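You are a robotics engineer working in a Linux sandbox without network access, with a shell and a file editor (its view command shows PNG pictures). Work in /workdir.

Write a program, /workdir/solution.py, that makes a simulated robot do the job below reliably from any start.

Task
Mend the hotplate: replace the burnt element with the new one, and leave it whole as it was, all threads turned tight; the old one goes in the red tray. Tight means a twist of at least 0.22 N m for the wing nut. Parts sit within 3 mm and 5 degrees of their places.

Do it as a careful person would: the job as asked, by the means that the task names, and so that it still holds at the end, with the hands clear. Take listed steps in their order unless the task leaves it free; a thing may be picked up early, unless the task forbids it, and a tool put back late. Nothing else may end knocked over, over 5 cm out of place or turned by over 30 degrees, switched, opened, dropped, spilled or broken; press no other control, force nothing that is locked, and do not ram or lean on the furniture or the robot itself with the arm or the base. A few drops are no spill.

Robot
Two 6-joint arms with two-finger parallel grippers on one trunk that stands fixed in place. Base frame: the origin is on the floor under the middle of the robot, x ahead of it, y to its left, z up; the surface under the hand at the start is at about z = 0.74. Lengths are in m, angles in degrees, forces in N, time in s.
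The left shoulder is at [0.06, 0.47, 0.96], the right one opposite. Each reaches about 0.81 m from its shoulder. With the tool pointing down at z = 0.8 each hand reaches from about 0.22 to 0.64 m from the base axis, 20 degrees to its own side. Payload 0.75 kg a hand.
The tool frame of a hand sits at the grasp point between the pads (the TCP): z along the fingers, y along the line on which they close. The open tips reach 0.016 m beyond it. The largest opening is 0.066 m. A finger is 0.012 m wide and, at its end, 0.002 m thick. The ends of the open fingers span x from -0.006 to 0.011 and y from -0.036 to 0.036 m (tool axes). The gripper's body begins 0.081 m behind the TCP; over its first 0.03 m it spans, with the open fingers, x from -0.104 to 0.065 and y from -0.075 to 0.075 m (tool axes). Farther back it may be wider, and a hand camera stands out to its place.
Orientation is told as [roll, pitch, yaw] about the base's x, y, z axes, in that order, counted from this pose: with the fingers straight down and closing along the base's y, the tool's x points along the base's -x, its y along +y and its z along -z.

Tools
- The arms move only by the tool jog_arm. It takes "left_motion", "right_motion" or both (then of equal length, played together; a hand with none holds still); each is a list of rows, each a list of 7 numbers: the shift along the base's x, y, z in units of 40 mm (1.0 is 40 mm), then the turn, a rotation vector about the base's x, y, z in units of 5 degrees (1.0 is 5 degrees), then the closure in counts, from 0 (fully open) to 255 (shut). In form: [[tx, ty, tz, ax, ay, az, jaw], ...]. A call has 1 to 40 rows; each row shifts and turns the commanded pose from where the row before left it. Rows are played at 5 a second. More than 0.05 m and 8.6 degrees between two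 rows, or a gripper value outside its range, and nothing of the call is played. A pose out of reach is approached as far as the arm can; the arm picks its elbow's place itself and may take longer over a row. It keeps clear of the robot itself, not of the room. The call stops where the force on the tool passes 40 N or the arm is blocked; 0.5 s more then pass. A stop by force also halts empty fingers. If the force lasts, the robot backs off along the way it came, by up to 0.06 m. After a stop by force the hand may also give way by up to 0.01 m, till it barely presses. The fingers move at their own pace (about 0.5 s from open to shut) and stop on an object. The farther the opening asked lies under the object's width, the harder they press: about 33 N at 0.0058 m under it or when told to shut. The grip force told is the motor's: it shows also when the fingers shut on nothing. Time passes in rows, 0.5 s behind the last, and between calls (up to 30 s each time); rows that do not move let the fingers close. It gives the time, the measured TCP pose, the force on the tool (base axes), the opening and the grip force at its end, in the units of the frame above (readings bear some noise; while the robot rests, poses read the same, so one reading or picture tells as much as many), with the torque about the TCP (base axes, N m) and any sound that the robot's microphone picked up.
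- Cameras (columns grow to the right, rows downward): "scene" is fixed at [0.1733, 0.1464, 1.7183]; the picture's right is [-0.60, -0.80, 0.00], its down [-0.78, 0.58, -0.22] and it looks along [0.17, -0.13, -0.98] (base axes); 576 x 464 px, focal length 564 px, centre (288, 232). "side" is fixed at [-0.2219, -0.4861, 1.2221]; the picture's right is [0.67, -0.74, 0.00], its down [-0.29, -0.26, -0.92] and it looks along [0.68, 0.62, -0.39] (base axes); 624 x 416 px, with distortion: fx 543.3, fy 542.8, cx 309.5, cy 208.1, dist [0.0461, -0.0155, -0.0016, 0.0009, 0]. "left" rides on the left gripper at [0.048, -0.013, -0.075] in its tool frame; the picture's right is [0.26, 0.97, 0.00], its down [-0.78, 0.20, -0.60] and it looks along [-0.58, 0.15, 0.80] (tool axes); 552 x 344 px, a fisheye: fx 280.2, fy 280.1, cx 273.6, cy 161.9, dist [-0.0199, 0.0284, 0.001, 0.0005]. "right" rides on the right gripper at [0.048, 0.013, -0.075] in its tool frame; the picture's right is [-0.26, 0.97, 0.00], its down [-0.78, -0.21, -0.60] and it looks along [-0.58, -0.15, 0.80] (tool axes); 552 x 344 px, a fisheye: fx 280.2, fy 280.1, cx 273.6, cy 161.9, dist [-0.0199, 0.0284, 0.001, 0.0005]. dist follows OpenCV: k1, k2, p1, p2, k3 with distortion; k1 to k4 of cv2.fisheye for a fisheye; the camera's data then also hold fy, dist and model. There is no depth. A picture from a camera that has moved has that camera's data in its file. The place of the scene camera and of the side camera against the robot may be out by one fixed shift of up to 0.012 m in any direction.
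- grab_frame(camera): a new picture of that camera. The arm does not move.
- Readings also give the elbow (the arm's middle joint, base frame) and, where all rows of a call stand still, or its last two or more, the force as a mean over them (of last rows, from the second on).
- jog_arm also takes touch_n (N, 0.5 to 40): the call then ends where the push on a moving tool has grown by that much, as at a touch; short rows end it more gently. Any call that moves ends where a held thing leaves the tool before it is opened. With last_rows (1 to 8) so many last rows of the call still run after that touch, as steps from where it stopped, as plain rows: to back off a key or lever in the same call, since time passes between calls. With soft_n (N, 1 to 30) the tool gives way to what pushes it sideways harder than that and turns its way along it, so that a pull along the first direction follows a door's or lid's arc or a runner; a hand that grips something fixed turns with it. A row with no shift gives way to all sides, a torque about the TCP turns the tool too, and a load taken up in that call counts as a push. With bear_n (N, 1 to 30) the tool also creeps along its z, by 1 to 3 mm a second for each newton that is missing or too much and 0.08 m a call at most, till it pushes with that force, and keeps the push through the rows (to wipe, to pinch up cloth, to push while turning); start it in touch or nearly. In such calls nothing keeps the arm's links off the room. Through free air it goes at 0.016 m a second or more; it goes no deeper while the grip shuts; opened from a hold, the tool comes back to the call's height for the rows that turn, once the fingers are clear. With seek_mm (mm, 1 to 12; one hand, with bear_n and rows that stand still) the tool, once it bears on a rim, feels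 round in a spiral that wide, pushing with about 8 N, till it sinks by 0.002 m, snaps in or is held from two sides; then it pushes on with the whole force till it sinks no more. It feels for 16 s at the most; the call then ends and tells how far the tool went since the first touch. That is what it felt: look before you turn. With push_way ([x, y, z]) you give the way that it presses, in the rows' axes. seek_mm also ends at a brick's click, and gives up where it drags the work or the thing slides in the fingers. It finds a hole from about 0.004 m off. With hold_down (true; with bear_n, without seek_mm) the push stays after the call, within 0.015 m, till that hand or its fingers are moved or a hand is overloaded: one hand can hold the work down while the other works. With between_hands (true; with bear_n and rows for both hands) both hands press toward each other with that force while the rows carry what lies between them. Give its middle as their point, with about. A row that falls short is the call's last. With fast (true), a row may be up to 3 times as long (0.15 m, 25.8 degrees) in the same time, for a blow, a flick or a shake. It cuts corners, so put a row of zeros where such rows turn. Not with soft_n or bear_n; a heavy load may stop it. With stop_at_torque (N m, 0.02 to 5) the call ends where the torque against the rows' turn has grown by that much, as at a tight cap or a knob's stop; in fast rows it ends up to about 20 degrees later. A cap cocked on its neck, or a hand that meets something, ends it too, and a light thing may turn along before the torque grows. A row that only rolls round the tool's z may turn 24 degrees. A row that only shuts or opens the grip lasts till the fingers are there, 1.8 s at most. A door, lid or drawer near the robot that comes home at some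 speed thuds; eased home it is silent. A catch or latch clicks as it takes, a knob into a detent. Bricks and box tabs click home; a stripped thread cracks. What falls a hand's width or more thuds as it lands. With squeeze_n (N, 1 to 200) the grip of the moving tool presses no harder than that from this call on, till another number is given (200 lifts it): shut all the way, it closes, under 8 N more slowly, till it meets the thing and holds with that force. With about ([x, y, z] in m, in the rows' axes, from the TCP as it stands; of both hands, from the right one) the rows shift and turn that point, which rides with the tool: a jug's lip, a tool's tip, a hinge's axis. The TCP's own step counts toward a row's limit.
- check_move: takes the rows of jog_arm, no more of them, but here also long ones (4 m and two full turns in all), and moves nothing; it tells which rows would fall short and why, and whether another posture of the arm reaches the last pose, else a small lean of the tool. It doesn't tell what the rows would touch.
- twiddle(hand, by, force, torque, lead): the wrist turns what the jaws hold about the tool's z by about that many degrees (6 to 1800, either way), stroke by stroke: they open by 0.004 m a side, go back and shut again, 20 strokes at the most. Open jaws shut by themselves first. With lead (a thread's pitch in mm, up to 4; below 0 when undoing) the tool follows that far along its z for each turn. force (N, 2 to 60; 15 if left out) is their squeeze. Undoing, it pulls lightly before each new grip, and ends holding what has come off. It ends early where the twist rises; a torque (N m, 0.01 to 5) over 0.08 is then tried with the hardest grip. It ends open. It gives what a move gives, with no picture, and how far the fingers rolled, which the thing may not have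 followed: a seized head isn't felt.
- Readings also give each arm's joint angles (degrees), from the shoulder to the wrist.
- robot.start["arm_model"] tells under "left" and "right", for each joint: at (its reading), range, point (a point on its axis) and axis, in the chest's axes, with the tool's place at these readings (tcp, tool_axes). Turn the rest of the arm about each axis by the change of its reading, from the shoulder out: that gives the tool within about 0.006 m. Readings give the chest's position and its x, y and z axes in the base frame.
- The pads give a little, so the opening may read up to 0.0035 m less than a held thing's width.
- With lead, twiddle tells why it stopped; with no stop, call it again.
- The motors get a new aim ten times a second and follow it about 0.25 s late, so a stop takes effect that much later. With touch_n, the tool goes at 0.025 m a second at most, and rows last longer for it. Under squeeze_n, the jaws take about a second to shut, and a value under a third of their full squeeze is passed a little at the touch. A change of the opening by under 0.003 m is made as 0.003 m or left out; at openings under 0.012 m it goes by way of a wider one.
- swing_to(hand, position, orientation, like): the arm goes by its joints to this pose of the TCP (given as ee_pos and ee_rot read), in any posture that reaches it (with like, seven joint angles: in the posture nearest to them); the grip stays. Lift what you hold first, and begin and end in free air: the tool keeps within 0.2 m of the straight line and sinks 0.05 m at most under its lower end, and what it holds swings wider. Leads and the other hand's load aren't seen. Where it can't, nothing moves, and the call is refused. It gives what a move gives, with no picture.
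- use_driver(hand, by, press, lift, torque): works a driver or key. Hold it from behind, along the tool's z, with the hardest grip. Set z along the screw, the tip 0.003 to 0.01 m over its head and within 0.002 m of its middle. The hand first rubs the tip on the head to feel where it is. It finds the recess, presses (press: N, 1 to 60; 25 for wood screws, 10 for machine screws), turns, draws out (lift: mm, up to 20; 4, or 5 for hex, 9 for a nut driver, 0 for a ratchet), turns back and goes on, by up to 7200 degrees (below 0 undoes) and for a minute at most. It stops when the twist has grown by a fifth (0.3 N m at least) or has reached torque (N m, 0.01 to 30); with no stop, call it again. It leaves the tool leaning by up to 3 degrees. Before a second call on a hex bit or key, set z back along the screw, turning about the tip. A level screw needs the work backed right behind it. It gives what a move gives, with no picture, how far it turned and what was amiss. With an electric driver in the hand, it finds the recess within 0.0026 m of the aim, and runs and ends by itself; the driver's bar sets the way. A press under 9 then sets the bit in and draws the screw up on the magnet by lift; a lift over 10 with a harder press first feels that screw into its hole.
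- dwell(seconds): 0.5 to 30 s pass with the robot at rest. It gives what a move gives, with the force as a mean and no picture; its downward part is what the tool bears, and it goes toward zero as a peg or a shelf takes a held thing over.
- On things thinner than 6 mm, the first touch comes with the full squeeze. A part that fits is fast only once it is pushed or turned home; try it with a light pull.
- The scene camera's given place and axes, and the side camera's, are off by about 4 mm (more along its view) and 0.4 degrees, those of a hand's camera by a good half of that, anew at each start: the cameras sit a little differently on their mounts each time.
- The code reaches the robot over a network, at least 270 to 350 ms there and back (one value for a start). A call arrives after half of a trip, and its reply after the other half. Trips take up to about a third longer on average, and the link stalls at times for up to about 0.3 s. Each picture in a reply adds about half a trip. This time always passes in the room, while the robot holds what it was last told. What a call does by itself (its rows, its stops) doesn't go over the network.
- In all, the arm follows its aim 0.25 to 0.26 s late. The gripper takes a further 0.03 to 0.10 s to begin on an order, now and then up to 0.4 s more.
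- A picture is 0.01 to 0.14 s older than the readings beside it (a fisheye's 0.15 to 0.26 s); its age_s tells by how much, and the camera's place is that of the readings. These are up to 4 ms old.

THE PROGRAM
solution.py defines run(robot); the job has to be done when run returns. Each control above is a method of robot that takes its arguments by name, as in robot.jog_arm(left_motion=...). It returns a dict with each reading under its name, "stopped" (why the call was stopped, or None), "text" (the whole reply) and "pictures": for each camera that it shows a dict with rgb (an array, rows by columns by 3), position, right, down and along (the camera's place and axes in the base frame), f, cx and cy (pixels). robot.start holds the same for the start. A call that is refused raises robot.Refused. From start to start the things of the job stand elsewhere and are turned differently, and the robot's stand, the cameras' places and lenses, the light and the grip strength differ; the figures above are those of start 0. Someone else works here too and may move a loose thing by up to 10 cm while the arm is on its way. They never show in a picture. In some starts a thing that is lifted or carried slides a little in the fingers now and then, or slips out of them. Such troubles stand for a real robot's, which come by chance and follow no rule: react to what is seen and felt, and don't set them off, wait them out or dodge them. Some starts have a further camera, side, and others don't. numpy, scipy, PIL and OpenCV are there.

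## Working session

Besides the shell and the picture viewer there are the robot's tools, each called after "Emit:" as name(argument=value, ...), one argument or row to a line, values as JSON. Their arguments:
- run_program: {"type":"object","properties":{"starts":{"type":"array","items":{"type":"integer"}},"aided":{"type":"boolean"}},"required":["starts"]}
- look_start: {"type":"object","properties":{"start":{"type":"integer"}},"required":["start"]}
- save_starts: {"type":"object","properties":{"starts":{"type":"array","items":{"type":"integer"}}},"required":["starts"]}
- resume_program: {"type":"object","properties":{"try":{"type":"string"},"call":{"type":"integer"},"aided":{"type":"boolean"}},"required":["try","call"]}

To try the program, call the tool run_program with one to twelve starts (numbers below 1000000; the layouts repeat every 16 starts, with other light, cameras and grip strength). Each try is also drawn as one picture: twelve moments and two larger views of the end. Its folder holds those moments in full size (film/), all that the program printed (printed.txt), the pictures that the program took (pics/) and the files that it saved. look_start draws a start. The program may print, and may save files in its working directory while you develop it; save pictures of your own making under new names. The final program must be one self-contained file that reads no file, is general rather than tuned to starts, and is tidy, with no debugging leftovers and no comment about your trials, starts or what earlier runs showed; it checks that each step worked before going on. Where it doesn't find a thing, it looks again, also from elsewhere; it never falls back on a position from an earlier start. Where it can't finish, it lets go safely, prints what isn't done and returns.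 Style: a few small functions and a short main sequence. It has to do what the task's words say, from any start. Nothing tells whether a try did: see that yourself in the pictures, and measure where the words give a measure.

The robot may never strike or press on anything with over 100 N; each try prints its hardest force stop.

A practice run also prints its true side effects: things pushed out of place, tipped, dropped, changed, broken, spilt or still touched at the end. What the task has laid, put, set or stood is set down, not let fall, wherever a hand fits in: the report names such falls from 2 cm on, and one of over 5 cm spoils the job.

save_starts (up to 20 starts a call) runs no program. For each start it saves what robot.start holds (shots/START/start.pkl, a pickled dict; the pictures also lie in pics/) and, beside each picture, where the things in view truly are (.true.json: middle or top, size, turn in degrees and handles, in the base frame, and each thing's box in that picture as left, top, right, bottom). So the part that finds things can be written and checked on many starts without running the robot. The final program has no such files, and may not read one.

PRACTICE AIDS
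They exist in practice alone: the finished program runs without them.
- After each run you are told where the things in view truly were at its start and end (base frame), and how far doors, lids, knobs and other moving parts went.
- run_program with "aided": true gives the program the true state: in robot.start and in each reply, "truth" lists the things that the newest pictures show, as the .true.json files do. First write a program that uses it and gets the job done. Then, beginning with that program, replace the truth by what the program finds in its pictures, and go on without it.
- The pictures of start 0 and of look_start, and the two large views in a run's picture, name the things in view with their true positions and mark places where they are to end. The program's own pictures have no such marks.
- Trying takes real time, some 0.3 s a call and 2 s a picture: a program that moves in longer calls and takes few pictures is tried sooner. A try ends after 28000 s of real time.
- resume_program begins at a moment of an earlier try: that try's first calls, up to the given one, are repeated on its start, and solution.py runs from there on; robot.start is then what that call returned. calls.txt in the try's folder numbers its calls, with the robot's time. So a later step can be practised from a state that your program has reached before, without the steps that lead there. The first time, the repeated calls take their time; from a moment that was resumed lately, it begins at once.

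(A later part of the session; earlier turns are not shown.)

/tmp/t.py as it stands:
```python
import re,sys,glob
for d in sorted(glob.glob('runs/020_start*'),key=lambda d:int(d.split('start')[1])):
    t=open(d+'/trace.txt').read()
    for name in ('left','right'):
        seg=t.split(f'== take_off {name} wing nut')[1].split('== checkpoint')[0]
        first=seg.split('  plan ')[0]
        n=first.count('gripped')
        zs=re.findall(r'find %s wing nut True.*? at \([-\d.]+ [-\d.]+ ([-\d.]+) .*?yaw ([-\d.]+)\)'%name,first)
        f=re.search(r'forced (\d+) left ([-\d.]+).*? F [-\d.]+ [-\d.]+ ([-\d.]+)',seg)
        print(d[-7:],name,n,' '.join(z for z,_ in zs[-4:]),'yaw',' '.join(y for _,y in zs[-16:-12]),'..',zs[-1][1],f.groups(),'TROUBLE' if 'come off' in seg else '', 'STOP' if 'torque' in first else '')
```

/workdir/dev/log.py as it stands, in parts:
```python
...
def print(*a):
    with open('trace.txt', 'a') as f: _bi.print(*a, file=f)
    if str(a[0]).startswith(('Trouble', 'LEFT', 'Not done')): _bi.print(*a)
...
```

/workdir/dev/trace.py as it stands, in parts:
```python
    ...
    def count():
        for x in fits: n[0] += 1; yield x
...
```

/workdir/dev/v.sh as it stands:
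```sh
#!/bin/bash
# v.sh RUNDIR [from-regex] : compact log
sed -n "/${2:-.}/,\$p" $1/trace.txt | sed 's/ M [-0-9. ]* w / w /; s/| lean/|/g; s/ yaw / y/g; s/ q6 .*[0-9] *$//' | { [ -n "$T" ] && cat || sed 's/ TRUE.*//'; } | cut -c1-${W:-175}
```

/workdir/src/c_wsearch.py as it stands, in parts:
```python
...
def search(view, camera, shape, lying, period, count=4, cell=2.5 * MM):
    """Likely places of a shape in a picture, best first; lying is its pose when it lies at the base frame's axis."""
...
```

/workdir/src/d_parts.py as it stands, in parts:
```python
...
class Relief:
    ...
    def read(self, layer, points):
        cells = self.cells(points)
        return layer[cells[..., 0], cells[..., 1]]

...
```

Emit:
run_program(
  starts=[15,17,18,22,23,27,28,29,30,31,35,36],
  aided=true,
)

```text
start 15: the program ran to its end; ended at 1748 s after 891 calls; force stops 0; side effects: none; picture: runs/021_start15/film.png
truly, at the start (base frame, m): new element middle [0.342, -0.097, 0.772], turned -94.0 degrees; plate cover middle [0.44, 0.13, 0.808], turned -90.0 degrees; wing nut middle [0.44, 0.198, 0.806], turned -90.0 degrees; wing nut middle [0.44, 0.062, 0.806], turned -90.0 degrees; burnt element middle [0.409, 0.13, 0.788], turned -90.0 degrees; hot tray top [0.42, -0.237, 0.756], turned -90.0 degrees; red tray middle [0.42, -0.237, 0.767], turned -90.0 degrees; hotplate middle [0.42, 0.13, 0.783], turned -90.0 degrees; repair board middle [0.4, 0.13, 0.754], turned -90.0 degrees; hotplate leaflet middle [0.697, 0.055, 0.873], turned -89.0 degrees
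truly, at the end (base frame, m): new element middle [0.41, 0.13, 0.788], turned -90.0 degrees; plate cover middle [0.44, 0.13, 0.808], turned -90.0 degrees; wing nut middle [0.44, 0.198, 0.806], turned -127.0 degrees; wing nut middle [0.44, 0.062, 0.806], turned -112.0 degrees; burnt element middle [0.419, -0.238, 0.768], turned -90.0 degrees; hot tray top [0.42, -0.237, 0.756], turned -90.0 degrees; red tray middle [0.42, -0.237, 0.767], turned -90.0 degrees; hotplate middle [0.42, 0.13, 0.783], turned -90.0 degrees; repair board middle [0.4, 0.13, 0.754], turned -90.0 degrees
Trouble: the new element slipped out of the fingers.
LEFT UNDONE [] real 1706s cpu 46s

start 17: the program ran to its end; ended at 1524 s after 838 calls; force stops 0; side effects: none; picture: runs/021_start17/film.png
truly, at the start (base frame, m): new element middle [0.389, -0.09, 0.774], turned -90.0 degrees; plate cover middle [0.39, 0.13, 0.808], turned -90.0 degrees; wing nut middle [0.39, 0.198, 0.806], turned -90.0 degrees; wing nut middle [0.39, 0.062, 0.806], turned -90.0 degrees; burnt element middle [0.359, 0.13, 0.788], turned -90.0 degrees; hot tray top [0.37, -0.237, 0.756], turned -90.0 degrees; red tray middle [0.37, -0.237, 0.767], turned -90.0 degrees; hotplate middle [0.37, 0.13, 0.783], turned -90.0 degrees; repair board middle [0.35, 0.13, 0.754], turned -90.0 degrees; hotplate leaflet middle [0.677, 0.077, 0.873], turned -94.0 degrees
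truly, at the end (base frame, m): new element middle [0.358, 0.131, 0.788], turned -90.0 degrees; plate cover middle [0.389, 0.13, 0.808], turned -89.0 degrees; wing nut middle [0.388, 0.199, 0.806], turned 6.0 degrees; wing nut middle [0.389, 0.063, 0.806], turned -166.0 degrees; burnt element middle [0.37, -0.236, 0.768], turned -90.0 degrees; hot tray top [0.37, -0.237, 0.756], turned -90.0 degrees; red tray middle [0.37, -0.237, 0.767], turned -90.0 degrees; hotplate middle [0.369, 0.131, 0.783], turned -90.0 degrees; repair board middle [0.35, 0.13, 0.754], turned -90.0 degrees
Trouble: the left wing nut does not come off.
LEFT UNDONE [] real 1547s cpu 46s

start 18: the program ran to its end; ended at 1964 s after 1239 calls; force stops 0; side effects: none; picture: runs/021_start18/film.png
truly, at the start (base frame, m): new element middle [0.355, 0.017, 0.774], turned -74.0 degrees; plate cover middle [0.39, 0.23, 0.808], turned -90.0 degrees; wing nut middle [0.39, 0.298, 0.806], turned -90.0 degrees; wing nut middle [0.39, 0.162, 0.806], turned -90.0 degrees; burnt element middle [0.359, 0.23, 0.788], turned -90.0 degrees; hot tray top [0.37, -0.137, 0.756], turned -90.0 degrees; red tray middle [0.37, -0.137, 0.767], turned -90.0 degrees; hotplate middle [0.37, 0.23, 0.783], turned -90.0 degrees; repair board middle [0.35, 0.23, 0.754], turned -90.0 degrees; hotplate leaflet middle [0.667, 0.219, 0.873], turned -91.0 degrees
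truly, at the end (base frame, m): new element middle [0.36, 0.229, 0.788], turned -90.0 degrees; plate cover middle [0.295, 0.402, 0.786], turned -62.0 degrees; wing nut middle [0.392, 0.385, 0.763], turned 36.0 degrees; wing nut middle [0.33, 0.405, 0.763], turned -51.0 degrees; burnt element middle [0.371, -0.137, 0.768], turned -90.0 degrees; hot tray top [0.371, -0.138, 0.756], turned -90.0 degrees; hotplate middle [0.371, 0.229, 0.783], turned -90.0 degrees; repair board middle [0.351, 0.229, 0.754], turned -90.0 degrees; red tray middle [0.371, -0.138, 0.767], turned -90.0 degrees; hotplate leaflet middle [0.667, 0.219, 0.873], turned -91.0 degrees
Trouble: the cover does not go onto its seat.
Trouble: the cover does not go onto its seat.
Trouble: the cover does not go onto its seat.
Trouble: the cover does not go onto its seat.
Trouble: the cover does not go onto its seat.
Trouble: the cover does not go onto its seat.
Trouble: the cover does not go onto its seat.
Trouble: the cover slipped out of the fingers.
LEFT UNDONE [('put_in', 'cover'), ('screw_on', 'left wing nut'), ('screw_on', 'right wing nut'), ('check_on', 'burnt element')] real 2234s cpu 51s

start 22: the program ran to its end; ended at 870 s after 469 calls; force stops 0; side effects: none; picture: runs/021_start22/film.png
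truly, at the start (base frame, m): new element middle [0.471, -0.05, 0.771], turned 104.0 degrees; plate cover middle [0.44, 0.13, 0.808], turned -90.0 degrees; wing nut middle [0.44, 0.198, 0.806], turned -90.0 degrees; wing nut middle [0.44, 0.062, 0.806], turned -90.0 degrees; burnt element middle [0.409, 0.13, 0.788], turned -90.0 degrees; hot tray top [0.42, -0.237, 0.756], turned -90.0 degrees; hotplate middle [0.42, 0.13, 0.783], turned -90.0 degrees; repair board middle [0.4, 0.13, 0.754], turned -90.0 degrees; red tray middle [0.42, -0.237, 0.767], turned -90.0 degrees; hotplate leaflet middle [0.711, 0.135, 0.873], turned -87.0 degrees
truly, at the end (base frame, m): new element middle [0.471, -0.05, 0.771], turned 105.0 degrees; plate cover middle [0.435, 0.42, 0.769], turned -90.0 degrees; wing nut middle [0.434, 0.281, 0.763], turned -90.0 degrees; wing nut middle [0.376, 0.281, 0.763], turned -89.0 degrees; burnt element middle [0.421, -0.235, 0.768], turned -90.0 degrees; hot tray top [0.42, -0.237, 0.756], turned -90.0 degrees; red tray middle [0.42, -0.237, 0.767], turned -90.0 degrees; hotplate middle [0.42, 0.13, 0.783], turned -90.0 degrees; repair board middle [0.4, 0.13, 0.754], turned -90.0 degrees
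Trouble: the left wing nut does not come off.
Trouble: the left wing nut does not come off.
Trouble: no hand can bring the new element to its place.
Trouble: no hand can bring the new element to its place.
Trouble: no hand can bring the new element to its place.
Trouble: no hand can bring the new element to its place.
Trouble: no hand can bring the new element to its place.
Trouble: no hand can bring the new element to its place.
Trouble: no hand can bring the new element to its place.
Trouble: no hand can bring the new element to its place.
LEFT UNDONE [('put_in', 'new element'), ('discard', 'burnt element'), ('put_in', 'cover'), ('screw_on', 'left wing nut'), ('screw_on', 'right wing nut'), ('check_on', 'burnt element')] real 846s cpu 42s

start 23: the program ran to its end; ended at 1354 s after 728 calls; force stops 0; side effects: none; picture: runs/021_start23/film.png
truly, at the start (base frame, m): new element middle [0.387, -0.053, 0.771], turned -78.0 degrees; plate cover middle [0.39, 0.13, 0.808], turned -90.0 degrees; wing nut middle [0.39, 0.198, 0.806], turned -90.0 degrees; wing nut middle [0.39, 0.062, 0.806], turned -90.0 degrees; burnt element middle [0.359, 0.13, 0.788], turned -90.0 degrees; hot tray top [0.37, -0.237, 0.756], turned -90.0 degrees; hotplate middle [0.37, 0.13, 0.783], turned -90.0 degrees; repair board middle [0.35, 0.13, 0.754], turned -90.0 degrees; red tray middle [0.37, -0.237, 0.767], turned -90.0 degrees; hotplate leaflet middle [0.647, 0.114, 0.873], turned -96.0 degrees
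truly, at the end (base frame, m): new element middle [0.36, 0.13, 0.788], turned -90.0 degrees; plate cover middle [0.391, 0.129, 0.808], turned -90.0 degrees; wing nut middle [0.39, 0.198, 0.806], turned -127.0 degrees; wing nut middle [0.39, 0.062, 0.806], turned -124.0 degrees; burnt element middle [0.373, -0.235, 0.768], turned 90.0 degrees; hot tray top [0.371, -0.237, 0.756], turned -90.0 degrees; red tray middle [0.371, -0.237, 0.767], turned -90.0 degrees; hotplate middle [0.37, 0.13, 0.783], turned -90.0 degrees; repair board middle [0.35, 0.13, 0.754], turned -90.0 degrees
LEFT UNDONE [] real 1434s cpu 41s

start 27: the program ran to its end; ended at 1626 s after 834 calls; force stops 1, the hardest at 40 N; side effects: none; picture: runs/021_start27/film.png
truly, at the start (base frame, m): new element middle [0.389, -0.19, 0.774], turned -90.0 degrees; plate cover middle [0.39, 0.03, 0.808], turned -90.0 degrees; wing nut middle [0.39, 0.098, 0.806], turned -90.0 degrees; wing nut middle [0.39, -0.038, 0.806], turned -90.0 degrees; burnt element middle [0.359, 0.03, 0.788], turned -90.0 degrees; hot tray top [0.37, -0.337, 0.756], turned -90.0 degrees; red tray middle [0.37, -0.337, 0.767], turned -90.0 degrees; hotplate middle [0.37, 0.03, 0.783], turned -90.0 degrees; repair board middle [0.35, 0.03, 0.754], turned -90.0 degrees; hotplate leaflet middle [0.662, -0.021, 0.873], turned -93.0 degrees
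truly, at the end (base frame, m): new element middle [0.36, 0.031, 0.788], turned -89.0 degrees; plate cover middle [0.391, 0.03, 0.808], turned -90.0 degrees; wing nut middle [0.39, 0.099, 0.806], turned -116.0 degrees; wing nut middle [0.391, -0.037, 0.806], turned -5.0 degrees; burnt element middle [0.371, -0.336, 0.768], turned -90.0 degrees; hot tray top [0.371, -0.337, 0.756], turned -90.0 degrees; red tray middle [0.371, -0.337, 0.767], turned -90.0 degrees; green tray middle [0.58, 0.692, 0.76], turned -90.0 degrees
Trouble: the new element slipped out of the fingers.
Trouble: no hand can bring the new element to its place.
Trouble: the right camera does not see the new element.
Trouble: no hand can bring the left wing nut to its place.
Trouble: no hand can bring the left wing nut to its place.
LEFT UNDONE [] real 1661s cpu 96s

start 28: the program ran to its end; ended at 1435 s after 776 calls; force stops 0; side effects: none; picture: runs/021_start28/film.png
truly, at the start (base frame, m): new element middle [0.498, -0.012, 0.774], turned 175.0 degrees; plate cover middle [0.49, 0.18, 0.808], turned -90.0 degrees; wing nut middle [0.49, 0.248, 0.806], turned -90.0 degrees; wing nut middle [0.49, 0.112, 0.806], turned -90.0 degrees; burnt element middle [0.459, 0.18, 0.788], turned -90.0 degrees; hot tray top [0.47, -0.187, 0.756], turned -90.0 degrees; hotplate middle [0.47, 0.18, 0.783], turned -90.0 degrees; repair board middle [0.45, 0.18, 0.754], turned -90.0 degrees; red tray middle [0.47, -0.187, 0.767], turned -90.0 degrees
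truly, at the end (base frame, m): new element middle [0.461, 0.179, 0.788], turned -90.0 degrees; plate cover middle [0.493, 0.179, 0.808], turned -90.0 degrees; wing nut middle [0.492, 0.247, 0.806], turned -113.0 degrees; wing nut middle [0.492, 0.111, 0.806], turned -125.0 degrees; burnt element middle [0.471, -0.186, 0.768], turned -90.0 degrees; hot tray top [0.471, -0.187, 0.756], turned -90.0 degrees; red tray middle [0.471, -0.187, 0.767], turned -90.0 degrees; repair board middle [0.451, 0.18, 0.754], turned -90.0 degrees; hotplate middle [0.472, 0.179, 0.783], turned -90.0 degrees
LEFT UNDONE [] real 1483s cpu 45s

start 29: the program ran to its end; ended at 1685 s after 862 calls; force stops 0; side effects: none; picture: runs/021_start29/film.png
truly, at the start (base frame, m): new element middle [0.389, -0.14, 0.774], turned -90.0 degrees; plate cover middle [0.39, 0.08, 0.808], turned -90.0 degrees; wing nut middle [0.39, 0.148, 0.806], turned -90.0 degrees; wing nut middle [0.39, 0.012, 0.806], turned -90.0 degrees; burnt element middle [0.359, 0.08, 0.788], turned -90.0 degrees; hot tray top [0.37, -0.287, 0.756], turned -90.0 degrees; hotplate middle [0.37, 0.08, 0.783], turned -90.0 degrees; repair board middle [0.35, 0.08, 0.754], turned -90.0 degrees; red tray middle [0.37, -0.287, 0.767], turned -90.0 degrees; hotplate leaflet middle [0.669, 0.06, 0.873], turned -94.0 degrees
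truly, at the end (base frame, m): new element middle [0.356, 0.083, 0.788], turned -90.0 degrees; plate cover middle [0.387, 0.084, 0.808], turned -90.0 degrees; wing nut middle [0.387, 0.151, 0.806], turned 21.0 degrees; wing nut middle [0.387, 0.015, 0.806], turned 77.0 degrees; burnt element middle [0.369, -0.287, 0.768], turned -90.0 degrees; hot tray top [0.37, -0.286, 0.756], turned -90.0 degrees; red tray middle [0.37, -0.286, 0.767], turned -90.0 degrees; hotplate middle [0.367, 0.083, 0.783], turned -90.0 degrees; repair board middle [0.349, 0.081, 0.754], turned -90.0 degrees
Trouble: no hand can bring the left wing nut to its place.
Trouble: the left wing nut does not come off.
Trouble: the left wing nut does not come off.
Trouble: the left wing nut does not come off.
Trouble: the right camera does not see the new element.
LEFT UNDONE [] real 1685s cpu 83s

start 30: the program ran to its end; ended at 1381 s after 761 calls; force stops 0; side effects: none; picture: runs/021_start30/film.png
truly, at the start (base frame, m): new element middle [0.439, 0.01, 0.774], turned -90.0 degrees; plate cover middle [0.44, 0.23, 0.808], turned -90.0 degrees; wing nut middle [0.44, 0.298, 0.806], turned -90.0 degrees; wing nut middle [0.44, 0.162, 0.806], turned -90.0 degrees; burnt element middle [0.409, 0.23, 0.788], turned -90.0 degrees; hot tray top [0.42, -0.137, 0.756], turned -90.0 degrees; red tray middle [0.42, -0.137, 0.767], turned -90.0 degrees; hotplate middle [0.42, 0.23, 0.783], turned -90.0 degrees; repair board middle [0.4, 0.23, 0.754], turned -90.0 degrees; hotplate leaflet middle [0.73, 0.207, 0.873], turned -80.0 degrees
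truly, at the end (base frame, m): new element middle [0.409, 0.23, 0.788], turned -90.0 degrees; plate cover middle [0.441, 0.23, 0.808], turned -90.0 degrees; wing nut middle [0.44, 0.298, 0.806], turned -23.0 degrees; wing nut middle [0.44, 0.162, 0.806], turned -111.0 degrees; burnt element middle [0.421, -0.135, 0.768], turned 90.0 degrees; hot tray top [0.421, -0.137, 0.756], turned -90.0 degrees; hotplate middle [0.42, 0.23, 0.783], turned -90.0 degrees; repair board middle [0.4, 0.23, 0.754], turned -90.0 degrees; red tray middle [0.421, -0.137, 0.767], turned -90.0 degrees
LEFT UNDONE [] real 1442s cpu 41s

start 31: the program ran to its end; ended at 1574 s after 835 calls; force stops 1, the hardest at 43 N; side effects: none; picture: runs/021_start31/film.png
truly, at the start (base frame, m): new element middle [0.342, -0.097, 0.772], turned -94.0 degrees; plate cover middle [0.44, 0.13, 0.808], turned -90.0 degrees; wing nut middle [0.44, 0.198, 0.806], turned -90.0 degrees; wing nut middle [0.44, 0.062, 0.806], turned -90.0 degrees; burnt element middle [0.409, 0.13, 0.788], turned -90.0 degrees; hot tray top [0.42, -0.237, 0.756], turned -90.0 degrees; red tray middle [0.42, -0.237, 0.767], turned -90.0 degrees; hotplate middle [0.42, 0.13, 0.783], turned -90.0 degrees; repair board middle [0.4, 0.13, 0.754], turned -90.0 degrees
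truly, at the end (base frame, m): new element middle [0.409, 0.13, 0.788], turned -90.0 degrees; plate cover middle [0.44, 0.13, 0.808], turned -90.0 degrees; wing nut middle [0.44, 0.198, 0.806], turned -129.0 degrees; wing nut middle [0.44, 0.062, 0.806], turned -135.0 degrees; burnt element middle [0.42, -0.237, 0.768], turned -90.0 degrees; hot tray top [0.42, -0.237, 0.756], turned -90.0 degrees; red tray middle [0.42, -0.237, 0.767], turned -90.0 degrees; hotplate middle [0.42, 0.13, 0.783], turned -90.0 degrees; repair board middle [0.4, 0.13, 0.754], turned -90.0 degrees
Trouble: the left wing nut does not come off.
LEFT UNDONE [] real 1614s cpu 55s

start 35: the program ran to its end; ended at 1589 s after 871 calls; force stops 0; side effects: none; picture: runs/021_start35/film.png
truly, at the start (base frame, m): new element middle [0.389, -0.04, 0.774], turned -90.0 degrees; plate cover middle [0.39, 0.18, 0.808], turned -90.0 degrees; wing nut middle [0.39, 0.248, 0.806], turned -90.0 degrees; wing nut middle [0.39, 0.112, 0.806], turned -90.0 degrees; burnt element middle [0.359, 0.18, 0.788], turned -90.0 degrees; hot tray top [0.37, -0.187, 0.756], turned -90.0 degrees; red tray middle [0.37, -0.187, 0.767], turned -90.0 degrees; hotplate middle [0.37, 0.18, 0.783], turned -90.0 degrees; repair board middle [0.35, 0.18, 0.754], turned -90.0 degrees; hotplate leaflet middle [0.66, 0.099, 0.873], turned -92.0 degrees
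truly, at the end (base frame, m): new element middle [0.359, 0.179, 0.788], turned -91.0 degrees; plate cover middle [0.391, 0.179, 0.808], turned -90.0 degrees; wing nut middle [0.391, 0.248, 0.806], turned -116.0 degrees; wing nut middle [0.39, 0.112, 0.806], turned -128.0 degrees; burnt element middle [0.371, -0.187, 0.768], turned -90.0 degrees; hot tray top [0.371, -0.187, 0.756], turned -90.0 degrees; red tray middle [0.371, -0.187, 0.767], turned -90.0 degrees; hotplate middle [0.37, 0.18, 0.783], turned -90.0 degrees; repair board middle [0.351, 0.18, 0.754], turned -90.0 degrees
Trouble: the left wing nut does not come off.
LEFT UNDONE [] real 1623s cpu 51s

start 36: the program ran to its end; ended at 1516 s after 808 calls; force stops 0; side effects: none; picture: runs/021_start36/film.png
truly, at the start (base frame, m): new element middle [0.389, -0.09, 0.774], turned -90.0 degrees; plate cover middle [0.39, 0.13, 0.808], turned -90.0 degrees; wing nut middle [0.39, 0.198, 0.806], turned -90.0 degrees; wing nut middle [0.39, 0.062, 0.806], turned -90.0 degrees; burnt element middle [0.359, 0.13, 0.788], turned -90.0 degrees; hot tray top [0.37, -0.237, 0.756], turned -90.0 degrees; red tray middle [0.37, -0.237, 0.767], turned -90.0 degrees; hotplate middle [0.37, 0.13, 0.783], turned -90.0 degrees; repair board middle [0.35, 0.13, 0.754], turned -90.0 degrees; hotplate leaflet middle [0.67, 0.124, 0.873], turned -93.0 degrees
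truly, at the end (base frame, m): new element middle [0.36, 0.129, 0.788], turned -90.0 degrees; plate cover middle [0.39, 0.129, 0.808], turned -90.0 degrees; wing nut middle [0.39, 0.197, 0.806], turned -127.0 degrees; wing nut middle [0.39, 0.061, 0.806], turned -152.0 degrees; burnt element middle [0.371, -0.236, 0.768], turned -90.0 degrees; hot tray top [0.37, -0.237, 0.756], turned -90.0 degrees; red tray middle [0.37, -0.237, 0.767], turned -90.0 degrees; hotplate middle [0.37, 0.129, 0.783], turned -90.0 degrees; repair board middle [0.35, 0.13, 0.754], turned -90.0 degrees
LEFT UNDONE [] real 1571s cpu 51s
```

```bash
cd /workdir && sed -i 's/020_start/021_start/' /tmp/t.py 2>/dev/null; cat > dev/unscrews.py <<'E'
import re,sys,glob
for d in sorted(glob.glob(f'runs/{sys.argv[1]}_start*'),key=lambda d:int(d.split('start')[1])):
    t=open(d+'/trace.txt').read(); out=[]
    for name in ('left','right'):
        seg=t.split(f'== take_off {name} wing nut')[1].split('== checkpoint')[0]
        first=seg.split('  plan ')[0].split('  no plan')[0]
        n=first.count('gripped')
        zs=re.findall(r'find %s wing nut True.*? at \([-\d.]+ [-\d.]+ ([-\d.]+) .*?yaw ([-\d.]+)\)'%name,first)
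        f=re.search(r'forced (\d+) left ([-\d.]+).*? F [-\d.]+ [-\d.]+ ([-\d.]+)',seg)
        out.append(f"{n} z0 {zs[0][0]} {zs[-n][0]} .. {' '.join(z for z,_ in zs[-2:])} {f.group(2)} {'TROUBLE' if 'come off' in seg else ''} {'STOP' if 'torque' in first else ''}")
    print(d[-7:],' | '.join(out))
E
python3 dev/unscrews.py 021; T=1 W=200 dev/v.sh runs/021_start35 | grep "find left wing" | head -8 | sed 's/, (\[.*//'
```

```text
start15 14 z0 43.0 43.0 .. 50.4 50.7 -0.4   | 14 z0 43.0 43.0 .. 50.3 50.7 -6.3  
start17 11 z0 45.0 45.0 .. 50.5 50.7 10.3 TROUBLE  | 14 z0 43.0 43.0 .. 50.3 50.7 -2.6  
start18 13 z0 43.8 43.8 .. 50.5 50.7 -0.8   | 14 z0 43.0 43.0 .. 50.3 50.7 -0.4  
start22 10 z0 45.4 45.4 .. 50.3 50.7 9.3 TROUBLE  | 14 z0 43.0 43.0 .. 50.3 50.7 -1.0  
start23 14 z0 43.0 43.0 .. 50.4 50.7 0.3   | 14 z0 43.0 43.0 .. 50.3 50.7 -1.7  
start27 14 z0 43.0 43.0 .. 50.3 50.7 -1.9   | 14 z0 43.0 43.0 .. 50.1 50.7 -3.7  
start28 14 z0 43.0 43.0 .. 50.4 50.7 0.2   | 14 z0 43.0 43.0 .. 50.4 50.7 -3.1  
start29 0 z0 19.4 19.4 .. 19.4 9.9 TROUBLE  | 14 z0 43.0 43.0 .. 50.3 50.7 -1.8  
start30 13 z0 43.4 43.4 .. 50.2 50.7 -0.0   | 14 z0 43.0 43.0 .. 50.4 50.7 -3.1  
start31 12 z0 44.0 44.0 .. 50.2 50.7 11.2 TROUBLE  | 14 z0 43.0 43.0 .. 50.3 50.7 -2.8  
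start35 12 z0 44.3 44.3 .. 50.5 50.7 11.3 TROUBLE  | 14 z0 43.0 43.0 .. 50.3 50.7 -0.0  
start36 14 z0 43.0 43.0 .. 50.4 50.7 -2.5   | 14 z0 43.0 43.0 .. 50.3 50.7 0.1  
     #9 find left wing nut True 0.93/147/n1 d 0.0 0.0 1.3 0.0 0.0 -2.4 at (0.0 68.0 44.3 | 0.0 0.0 y-2.4) on hotplate TRUE [([0.39, 0.248, 0.806], -90.0, 0)
     #14 find left wing nut True 1.00/137/n1 d 0.0 0.0 0.0 0.0 0.0 2.3 at (0.0 68.0 44.3 | 0.0 0.0 y-0.1) on hotplate TRUE [([0.39, 0.248, 0.806], -90.0, 0)
     #17 find left wing nut True 0.97/135/n1 d 0.0 0.0 -0.0 0.0 0.0 -0.0 at (0.0 68.0 44.3 | 0.0 0.0 y-0.1) on hotplate TRUE [([0.39, 0.248, 0.806], -90.0, 0)
     #19 find left wing nut True 0.89/122/n1 d 0.0 0.0 0.0 0.0 0.0 0.1 at (0.0 68.0 44.3 | 0.0 0.0 y0.0) on hotplate TRUE [([0.39, 0.248, 0.806], -90.0, 0)
     #27 find left wing nut True 0.85/126/n1 d 0.0 0.0 -0.1 0.0 0.0 -22.6 at (0.0 68.0 44.8 | 0.0 0.0 y124.4) on hotplate TRUE [([0.39, 0.248, 0.807], 34.0, 0)
     #34 find left wing nut True 0.91/123/n1 d 0.0 0.0 -0.0 0.0 0.0 -0.4 at (0.0 68.0 45.5 | 0.0 0.0 y-33.4) on hotplate TRUE [([0.39, 0.248, 0.808], -124.0, 0)
     #40 find left wing nut True 0.87/127/n1 d 0.0 0.0 -0.0 0.0 0.0 -1.1 at (0.0 68.0 46.1 | 0.0 0.0 y145.9) on hotplate TRUE [([0.39, 0.248, 0.808], 56.0, 0)
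     #46 find left wing nut True 0.85/127/n1 d 0.0 0.0 -0.0 0.0 0.0 -2.3 at (0.0 68.0 46.7 | 0.0 0.0 y-35.3) on hotplate TRUE [([0.39, 0.248, 0.809], -126.0, 0)
```

```bash
cd /workdir && W=190 dev/v.sh runs/021_start29 | head -40 | grep -v "go miss"; echo; W=190 dev/v.sh runs/021_start29 | grep -B12 -A14 "does not see the new" | grep -v "go miss"
```

```text
== checkpoint 0 at call 0
== take_off left wing nut  real 0s cpu 1s
     #9 find hotplate True 0.84/585/n8 d - at (390.3 66.1 752.0 | 0.0 0.0 y0.1) on None
     #9 find tray True 0.86/450/n8 d - at (-16.1 -366.2 0.0 | 0.0 0.0 y0.1) on None
     #9 find board True 0.77/298/n1 d - at (-0.4 3.2 0.0 | 0.0 0.0 y-0.1) on None
     #9 find new element True 0.66/789/n8 d - at (30.0 -218.4 -10.5 | 0.5 0.9 y0.2) on None
     #9 find left wing nut True 0.74/149/n34 d -97.5 6.1 -23.6 107.5 -28.9 -104.3 at (-97.4 74.2 19.4 | 57.1 4.5 y95.0) on None
  plan left wing nut left w36 cost 28.3 from (-118.3 72.5 21.8 | -29.4 -2.3 y-175.5) to (-28.3 131.2 22.6 | 18.5 39.6 y-101.4) last False 0.9s
     calibrated left True -1.0 0.5 -4.3 -0.1 -0.1 -0.0
     #12 loc left hotplate 0.82/587/n2 d 0.4 -18.2 -2.3 -0.4 -2.3 -2.8
     #12 loc left hotplate 0.86/556/n1 d -0.8 -0.0 0.1 0.0 -0.0 -0.0
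     #14 loc left hotplate 0.87/564/n1 d -1.9 -0.9 0.1 -0.0 -0.0 -0.0
     #14 find left wing nut True 0.86/107/n52 d 85.7 -2.4 35.3 5.5 73.1 143.0 at (-11.7 71.7 54.8 | 54.9 -16.3 y-102.5) on None
  plan left wing nut left w36 cost 25.5 from (6.9 66.2 62.0 | 23.2 -6.9 y-16.5) to (31.3 171.3 23.4 | -30.9 -25.2 y26.2) last False 0.9s
     #18 loc left hotplate 0.93/242/n1 d 1.7 1.3 1.9 -0.6 0.3 -0.0
     #18 find left wing nut True 0.61/138/n48 d 13.1 -5.1 10.5 30.1 97.4 -1.9 at (1.4 66.6 65.3 | 10.2 -2.8 y0.4) on None
  no plan
Trouble: no hand can bring the left wing nut to its place.
     #22 find hotplate True 0.82/574/n1 d -0.0 0.0 0.0 0.0 0.0 0.0 at (390.2 66.2 752.0 | 0.0 0.0 y0.1) on None
     #22 find tray True 0.87/448/n1 d -0.0 -0.1 0.0 0.0 0.0 -0.0 at (-16.2 -366.4 0.0 | 0.0 0.0 y0.1) on None
     #22 find board True 0.87/238/n1 d -0.1 -0.1 0.0 0.0 0.0 0.0 at (-0.5 3.0 0.0 | 0.0 0.0 y-0.1) on None
     #22 find new element True 0.68/788/n4 d -0.0 0.2 0.0 0.3 0.1 0.0 at (29.9 -218.2 -10.5 | 0.6 0.6 y0.2) on None
     #22 find left wing nut True 0.73/149/n34 d -98.9 7.4 -45.9 -33.8 76.2 -18.3 at (-97.5 74.2 19.4 | 57.1 4.5 y-85.1) on None
  plan left wing nut left w36 cost 28.8 from (-118.4 72.5 21.9 | -29.4 -2.3 y-175.5) to (12.1 171.7 22.6 | 7.3 43.0 y-86.1) last False 0.8s
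     #25 loc left hotplate 0.84/582/n1 d -0.2 -0.5 -0.6 0.0 -0.2 0.1
     #25 loc left hotplate 0.85/580/n1 d -0.2 -0.1 -0.1 0.0 -0.0 0.0
     #27 loc left hotplate 0.87/608/n1 d -0.1 0.7 0.3 0.1 0.0 -0.1
     #27 find left wing nut True 0.87/133/n58 d 86.9 -0.3 33.1 0.5 79.0 128.1 at (-10.5 73.8 52.4 | 51.5 -22.8 y86.7) on None

  plan new element right w37 cost 6.8 from (-74.0 -218.1 39.9 | -7.6 0.8 y0.1) to (-103.8 -0.0 49.9 | -8.0 -0.0 y-0.0) last True 0.4s
     #456 loc right tray 0.98/165/n1 d 1.5 -1.9 -0.7 -0.2 -0.2 0.0
     #456 find new element True 0.92/802/n1 d 5.0 -1.4 -5.7 0.2 -0.9 -0.1 at (34.4 -220.3 -16.4 | -0.6 0.6 y-0.1) on None
  plan new element right w37 cost 6.9 from (-69.8 -219.7 32.5 | -8.5 0.6 y0.0) to (-103.8 -0.0 49.9 | -8.0 0.0 y-0.0) last True 0.4s
     #459 loc right tray 0.67/316/n2 d 0.2 1.8 0.4 0.2 -0.1 -0.2
     #459 find new element True 0.49/319/n8 d 48.5 -32.0 10.7 -12.4 25.6 -53.1 at (82.7 -252.5 -5.8 | 26.5 0.1 y-57.2) on None
  plan new element right w21 cost 21.9 from (52.0 -171.8 72.3 | 5.8 -14.7 y31.9) to (-108.4 -128.6 37.2 | -25.4 2.5 y-17.7) last False 0.3s
     #462 loc right tray 0.93/98/n1 d -0.3 0.1 -0.2 -0.0 0.1 0.0
     #462 find new element False 0.20/674/n8 d  at  on None
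Trouble: the right camera does not see the new element.
     #466 find hotplate True 0.89/587/n1 d -0.2 0.7 0.0 0.0 0.0 0.0 at (389.5 67.4 752.0 | 0.0 0.0 y0.3) on None
     #466 find tray True 0.85/447/n1 d -0.1 -0.5 0.0 0.0 0.0 0.2 at (-17.3 -367.7 0.0 | 0.0 0.0 y0.0) on None
     #466 find board True 0.92/266/n1 d 0.6 0.1 0.0 0.0 0.0 -0.2 at (1.2 2.1 0.0 | 0.0 0.0 y-0.7) on None
     #466 find burnt element True 0.84/718/n1 d -3.1 1.4 4.4 1.7 -0.2 -0.2 at (7.7 -366.2 -17.1 | 5.0 -1.5 y0.1) on None
     #466 find new element True 0.72/846/n4 d -130.8 87.6 -8.9 2.8 -17.2 59.7 at (-47.4 -164.9 -14.6 | 1.1 13.2 y4.4) on None
     #466 find cover True 0.99/352/n1 d -3.5 9.4 3.1 -0.2 -0.3 0.1 at (-13.0 342.6 -37.1 | -0.1 0.2 y-0.2) on None
     #466 find left wing nut True 0.86/138/n1 d -0.1 9.5 2.0 1.4 -2.6 4.9 at (-9.2 202.0 1.6 | -1.6 -1.1 y155.2) on None
     #466 find right wing nut True 0.93/136/n1 d -3.9 11.0 3.6 4.5 -8.6 -3.4 at (-70.0 202.4 2.4 | -8.1 -4.1 y-3.6) on None
  plan new element left w37 cost 1.7 from (-148.6 -161.2 37.9 | 1.1 13.2 y4.4) to (-102.5 -0.0 50.0 | -0.0 -0.0 y0.0) last True 0.1s
     #469 loc left hotplate 0.90/342/n1 d -0.1 -0.4 0.0 -0.1 -0.2 -0.1
     #469 loc left hotplate 0.90/341/n1 d -0.2 -0.1 -0.0 0.0 -0.1 0.0
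```

```bash
cd /workdir && T=1 W=220 dev/v.sh runs/021_start22 'take_out' | grep "plan\|find new\|==" | head -16;  echo; T=1 W=220 dev/v.sh runs/018_start6 'take_out' | grep "plan\|find new\|==" | head -14
```

```text
== take_out burnt element  real 702s cpu 22s
  plan burnt element left w37 cost 6.3 from (-102.5 0.0 50.0 | -0.0 0.0 y-0.0) to (-154.2 -112.1 32.1 | 1.2 -4.6 y-75.0) last False 0.4s
  plan burnt element left w37 cost 6.3 from (-102.5 0.0 50.0 | -0.0 0.0 y-0.0) to (-154.2 -112.1 32.1 | 1.2 -4.6 y-75.0) last False 0.4s
  plan burnt element left w37 cost 6.3 from (-102.1 -0.4 49.3 | -0.0 0.1 y0.4) to (-154.2 -112.1 32.1 | 1.2 -4.6 y-75.0) last False 0.4s
  plan burnt element right w37 cost 1.9 from (-153.5 -112.4 31.0 | -0.1 -1.4 y-75.1) to (-90.1 -364.8 36.1 | 0.8 0.0 y0.2) last True 0.1s
  plan burnt element right w37 cost 1.9 from (-153.6 -110.2 32.8 | 0.9 -0.7 y-74.5) to (-90.1 -364.8 36.1 | 0.8 0.0 y0.2) last True 0.1s
== checkpoint 4 at call 447
== put_in new element  real 810s cpu 33s
  no plan
     #451 find new element True 0.93/831/n1 d 0.2 0.2 -0.3 0.3 -0.1 0.2 at (8.3 -195.1 -18.7 | -6.4 13.2 y-165.0) on None TRUE [([0.471, -0.05, 0.771], 105.0, 15)]
  no plan
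     #455 find new element True 0.89/364/n1 d -2.2 -3.2 -1.9 -0.2 0.4 0.4 at (6.1 -198.3 -20.6 | -6.1 13.3 y-164.6) on None TRUE [([0.471, -0.05, 0.771], 105.0, 15)]
  no plan
     #459 find new element True 0.93/840/n1 d 1.9 3.1 2.3 -0.0 -0.1 -0.4 at (8.0 -195.2 -18.3 | -6.2 13.4 y-165.0) on None TRUE [([0.471, -0.05, 0.771], 105.0, 15)]
  no plan
     #460 find new element True 0.94/837/n1 d 0.2 0.1 -0.4 0.1 -0.1 -0.0 at (8.1 -195.2 -18.7 | -6.3 13.3 y-165.0) on None TRUE [([0.471, -0.05, 0.771], 105.0, 15)]

== take_out burnt element  real 665s cpu 18s
  plan burnt element left w37 cost 5.4 from (-102.5 0.0 50.0 | -0.0 0.0 y-0.0) to (-153.5 -111.9 32.1 | 1.2 -4.6 y-74.9) last False 0.3s
  plan burnt element left w37 cost 5.4 from (-102.5 0.0 50.0 | -0.0 0.0 y-0.0) to (-153.5 -111.9 32.1 | 1.2 -4.6 y-74.9) last False 0.3s
  plan burnt element left w37 cost 5.4 from (-102.2 -0.9 49.2 | 0.1 0.2 y0.7) to (-153.5 -111.9 32.1 | 1.2 -4.6 y-74.9) last False 0.3s
  plan burnt element right w37 cost 1.9 from (-153.1 -111.6 31.6 | -0.1 -1.4 y-75.4) to (-89.7 -364.9 36.1 | 0.8 -0.0 y-0.0) last True 0.0s
  plan burnt element right w37 cost 1.9 from (-150.1 -111.5 28.5 | -0.2 -0.8 y-74.5) to (-89.7 -364.9 36.1 | 0.8 -0.0 y-0.0) last True 0.0s
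== checkpoint 4 at call 432
== put_in new element  real 782s cpu 26s
  plan new element left w21 cost 22.0 from (99.9 -153.2 41.2 | -9.7 30.7 y-76.6) to (-104.1 -131.5 37.6 | -19.2 0.4 y-16.6) last False 0.4s
     #436 find new element True 0.86/704/n1 d -1.2 -2.1 -4.8 0.2 -0.1 0.7 at (5.7 -197.6 -19.8 | -5.8 13.7 y-164.6) on None TRUE [([0.471, -0.05, 0.771], 104.0, 15)]
  plan new element left w21 cost 21.7 from (98.2 -154.4 36.6 | -10.1 30.4 y-76.0) to (-104.1 -131.5 37.6 | -19.2 0.4 y-16.6) last False 0.4s
     #440 find new element True 0.75/541/n2 d -3.1 1.5 -0.1 0.3 0.4 -0.2 at (2.6 -196.1 -19.9 | -5.3 13.5 y-164.9) on None TRUE [([0.471, -0.05, 0.771], 104.0, 15)]
     #442 find new element True 0.73/260/n2 d 0.2 -1.1 -0.4 -1.2 -0.5 -0.1 at (2.7 -197.2 -20.3 | -5.8 14.7 y-165.0) on None TRUE [([0.471, -0.05, 0.771], 104.0, 15)]
     #466 find new element True 0.85/492/n1 d -0.8 0.3 0.5 0.2 0.5 1.7 at (-127.2 -226.2 -25.7 | -0.5 -4.8 y-103.2) on None TRUE [([0.319, -0.067, 0.764], 166.0, 5)]
```

```bash
cd /workdir && T=1 W=200 dev/v.sh runs/021_start18 'put_in cover' | grep -v "go miss" | head -42
```

```text
== put_in cover  real 833s cpu 31s
  plan cover left w27 cost 0.1 from (-5.9 290.8 30.3 | 0.0 -0.3 y14.7) to (0.0 0.0 69.0 | -0.0 0.0 y0.0) last True 0.1s
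     #431 find cover True 1.00/297/n1 d -3.5 2.9 -0.8 -0.2 0.7 0.4 at (-9.4 294.0 -39.5 | 0.8 -0.1 y15.1) on None TRUE [([0.386, 0.519, 0.769], -76.0, 0)]
  plan cover left w27 cost 0.1 from (-8.5 293.9 29.5 | 0.8 -0.1 y15.1) to (-0.0 0.0 69.0 | -0.0 0.0 y0.0) last True 0.1s
     #434 find cover True 0.98/231/n1 d 0.7 -0.6 0.3 0.1 -0.4 -0.1 at (-8.7 293.4 -39.2 | 0.4 -0.2 y14.9) on None TRUE [([0.386, 0.519, 0.769], -76.0, 0)]
     #436 find cover True 0.89/226/n1 d 0.4 0.1 -0.1 0.1 -0.0 -0.0 at (-8.3 293.6 -39.3 | 0.4 -0.3 y14.9) on None TRUE [([0.386, 0.519, 0.769], -76.0, 0)]
[806.9 #437] settled 1 miss 0.6 0.1 1.0 -0.1 -0.6 -0.1 (-8.4 293.1 28.7 | 1.0 -0.4 y15.0) F -7.3 -0.3 3.3 w 45.0
[808.9 #438] gripped (-7.6 293.1 28.5 | 0.8 -0.3 y14.8) F -6.5 -0.2 5.7 w 27.3
     #440 held cover slide 0.4 0.84/209/n1 off -0.4 -0.1 0.2 0.1 -0.8 0.1 at (-9.6 294.2 -28.9 | 0.2 -0.5 y14.7) TRUE [([0.384, 0.52, 0.78], -76.0, 0)]
     #443 held cover slide 0.5 0.82/208/n1 off -0.3 -0.2 0.4 -0.0 -0.9 0.1 at (2.0 0.2 48.7 | -0.4 -0.2 y-0.1) TRUE [([0.395, 0.226, 0.857], -91.0, 1)]
     #445 held cover slide 0.5 0.82/209/n1 off -0.2 -0.2 0.4 -0.0 -0.9 0.2 at (0.3 0.2 30.8 | -0.4 0.2 y-0.0) TRUE [([0.393, 0.227, 0.839], -91.0, 1)]
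[826.7 #449] settled 4 miss -0.2 -0.2 0.8 0.0 0.3 0.3 (0.3 0.2 93.9 | 1.1 -0.1 y-0.3) F 3.9 -4.0 -1.8 w 27.3
[832.5 #453] forced 4 left 3.0 (2.1 -0.1 91.2 | 0.9 -0.1 y-0.3) F -1.9 1.8 14.0 w 27.3
     #455 held cover slide 0.7 0.80/209/n1 off -0.3 -0.1 0.1 -0.3 1.4 0.1 at (1.2 0.3 23.4 | 1.6 -0.3 y-0.1) TRUE [([0.396, 0.226, 0.832], -91.0, 1)]
     #457 held cover slide 0.8 0.79/210/n1 off -0.3 -0.1 0.1 -0.3 1.5 0.1 at (0.5 0.2 27.4 | 0.4 -0.3 y-0.0) TRUE [([0.394, 0.226, 0.835], -91.0, 0)]
[843.5 #461] settled 4 miss -0.6 0.3 0.8 -0.1 -0.3 0.3 (0.2 -0.3 93.6 | -0.8 -0.0 y-0.3) F 2.8 -2.3 -5.0 w 27.3
[848.1 #464] forced 3 left 2.9 (0.9 -1.0 90.8 | -1.0 0.2 y-0.3) F 4.8 -2.6 13.8 w 27.3
     #466 held cover slide 1.0 0.83/208/n1 off -0.3 -0.2 0.1 -0.6 2.0 -0.0 at (1.1 -0.7 23.8 | 0.4 -0.4 y-0.2) TRUE [([0.395, 0.225, 0.832], -91.0, 0)]
     #468 held cover slide 1.0 0.82/209/n1 off -0.3 -0.2 0.1 -0.6 1.9 -0.0 at (-1.4 1.1 26.7 | 0.3 -0.3 y-0.2) TRUE [([0.392, 0.227, 0.835], -91.0, 0)]
[858.8 #472] settled 4 miss -0.5 0.1 0.5 0.0 -0.1 0.0 (1.5 1.5 93.9 | -1.4 0.5 y-0.1) F 8.8 -6.3 -6.4 w 27.3
[866.3 #477] forced 5 left 3.1 (1.7 1.3 91.0 | -1.7 0.7 y-0.1) F 1.7 -2.3 13.1 w 27.3
     #479 held cover slide 1.4 0.79/210/n1 off -0.3 -0.2 -0.1 -1.1 2.6 0.0 at (1.9 1.5 23.7 | 0.3 -0.2 y-0.1) TRUE [([0.395, 0.228, 0.832], -91.0, 0)]
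     #481 held cover slide 1.4 0.79/210/n1 off -0.3 -0.2 -0.0 -1.1 2.6 0.0 at (0.6 -0.1 29.4 | 0.1 0.0 y-0.0) TRUE [([0.394, 0.226, 0.838], -91.0, 0)]
[874.2 #483] settled 2 miss -0.3 -0.5 0.1 -0.1 -0.3 0.8 (-1.8 -0.9 94.1 | -1.8 0.8 y-0.8) F -8.1 7.4 -1.0 w 27.3
[883.0 #489] forced 6 left 3.2 (-1.1 -2.0 90.9 | -1.8 0.8 y-1.2) F -4.9 5.0 14.5 w 27.3
     #491 held cover slide 1.4 0.79/210/n1 off -0.3 -0.1 -0.1 -1.0 2.6 0.1 at (-0.7 -2.0 23.9 | 0.3 -0.1 y-1.4) TRUE [([0.393, 0.224, 0.832], -92.0, 0)]
     #493 held cover slide 1.4 0.80/210/n1 off -0.3 -0.2 -0.1 -1.1 2.5 -0.1 at (-0.8 -0.8 28.6 | 0.1 -0.3 y-0.1) TRUE [([0.393, 0.225, 0.837], -91.0, 0)]
[895.3 #498] settled 5 miss -0.1 -0.2 0.6 -0.3 0.2 0.1 (1.2 -1.2 93.6 | -2.3 0.7 y-0.2) F 4.7 -3.5 -1.4 w 27.3
[902.4 #503] forced 5 left 3.4 (2.2 -1.9 91.1 | -2.3 0.7 y-0.5) F -2.1 3.2 17.8 w 27.3
     #505 held cover slide 1.6 0.76/211/n1 off -0.3 -0.1 -0.1 -0.9 3.1 -0.0 at (2.6 -1.6 23.5 | 0.2 -0.3 y-0.5) TRUE [([0.396, 0.224, 0.832], -91.0, 0)]
     #507 held cover slide 1.6 0.77/211/n1 off -0.3 -0.2 -0.0 -1.0 3.1 -0.0 at (-0.6 1.0 27.5 | 0.2 -0.3 y-0.2) TRUE [([0.393, 0.227, 0.836], -91.0, 0)]
[910.5 #509] settled 2 miss -0.2 0.6 0.1 -0.4 -0.3 0.2 (-1.9 1.1 94.1 | -2.3 0.5 y-0.3) F 4.1 -2.5 -1.9 w 27.3
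[916.4 #513] forced 4 left 3.2 (-1.2 1.1 90.9 | -2.4 0.5 y-0.3) F 4.1 -2.9 16.7 w 27.3
     #515 held cover slide 1.7 0.80/210/n1 off -0.3 -0.2 -0.2 -0.8 3.3 0.1 at (-0.6 1.2 23.6 | 0.3 -0.3 y-0.4) TRUE [([0.392, 0.227, 0.832], -91.0, 0)]
     #517 held cover slide 1.7 0.78/211/n1 off -0.3 -0.2 -0.2 -0.8 3.2 0.0 at (-1.9 1.4 26.9 | 0.3 -0.4 y0.2) TRUE [([0.392, 0.227, 0.835], -90.0, 0)]
[927.4 #521] settled 4 miss 0.5 0.1 0.3 -0.0 0.2 0.0 (-1.1 0.0 93.8 | -3.0 0.6 y-2.1) F -2.7 1.5 -5.0 w 27.3
[936.5 #527] forced 6 left 3.3 (0.7 -0.9 90.9 | -2.8 0.5 y-2.2) F 2.5 -2.1 15.8 w 27.3
     #529 held cover slide 1.7 0.78/211/n1 off -0.3 -0.1 -0.1 -0.7 3.4 0.1 at (1.1 -0.4 23.6 | 0.0 -0.2 y-2.2) TRUE [([0.394, 0.225, 0.832], -93.0, 0)]
     #531 held cover slide 1.7 0.81/211/n1 off -0.3 -0.2 -0.2 -0.7 3.4 0.0 at (-2.3 1.8 28.2 | 0.6 -0.5 y-0.0) TRUE [([0.392, 0.228, 0.837], -91.0, 1)]
[946.2 #534] settled 3 miss -0.3 -0.6 -0.6 -0.2 -0.1 0.1 (-0.3 0.7 94.7 | -2.9 0.4 y1.8) F 0.1 0.7 -6.5 w 27.3
[956.7 #541] forced 7 left 3.0 (-0.1 0.4 90.6 | -2.1 -0.1 y1.7) F -6.5 5.7 14.5 w 27.3
     #543 held cover slide 1.8 0.81/211/n1 off -0.4 -0.2 -0.3 -0.4 3.5 0.1 at (-0.8 1.2 23.8 | 1.0 -0.4 y1.7) TRUE [([0.393, 0.227, 0.832], -89.0, 1)]
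```

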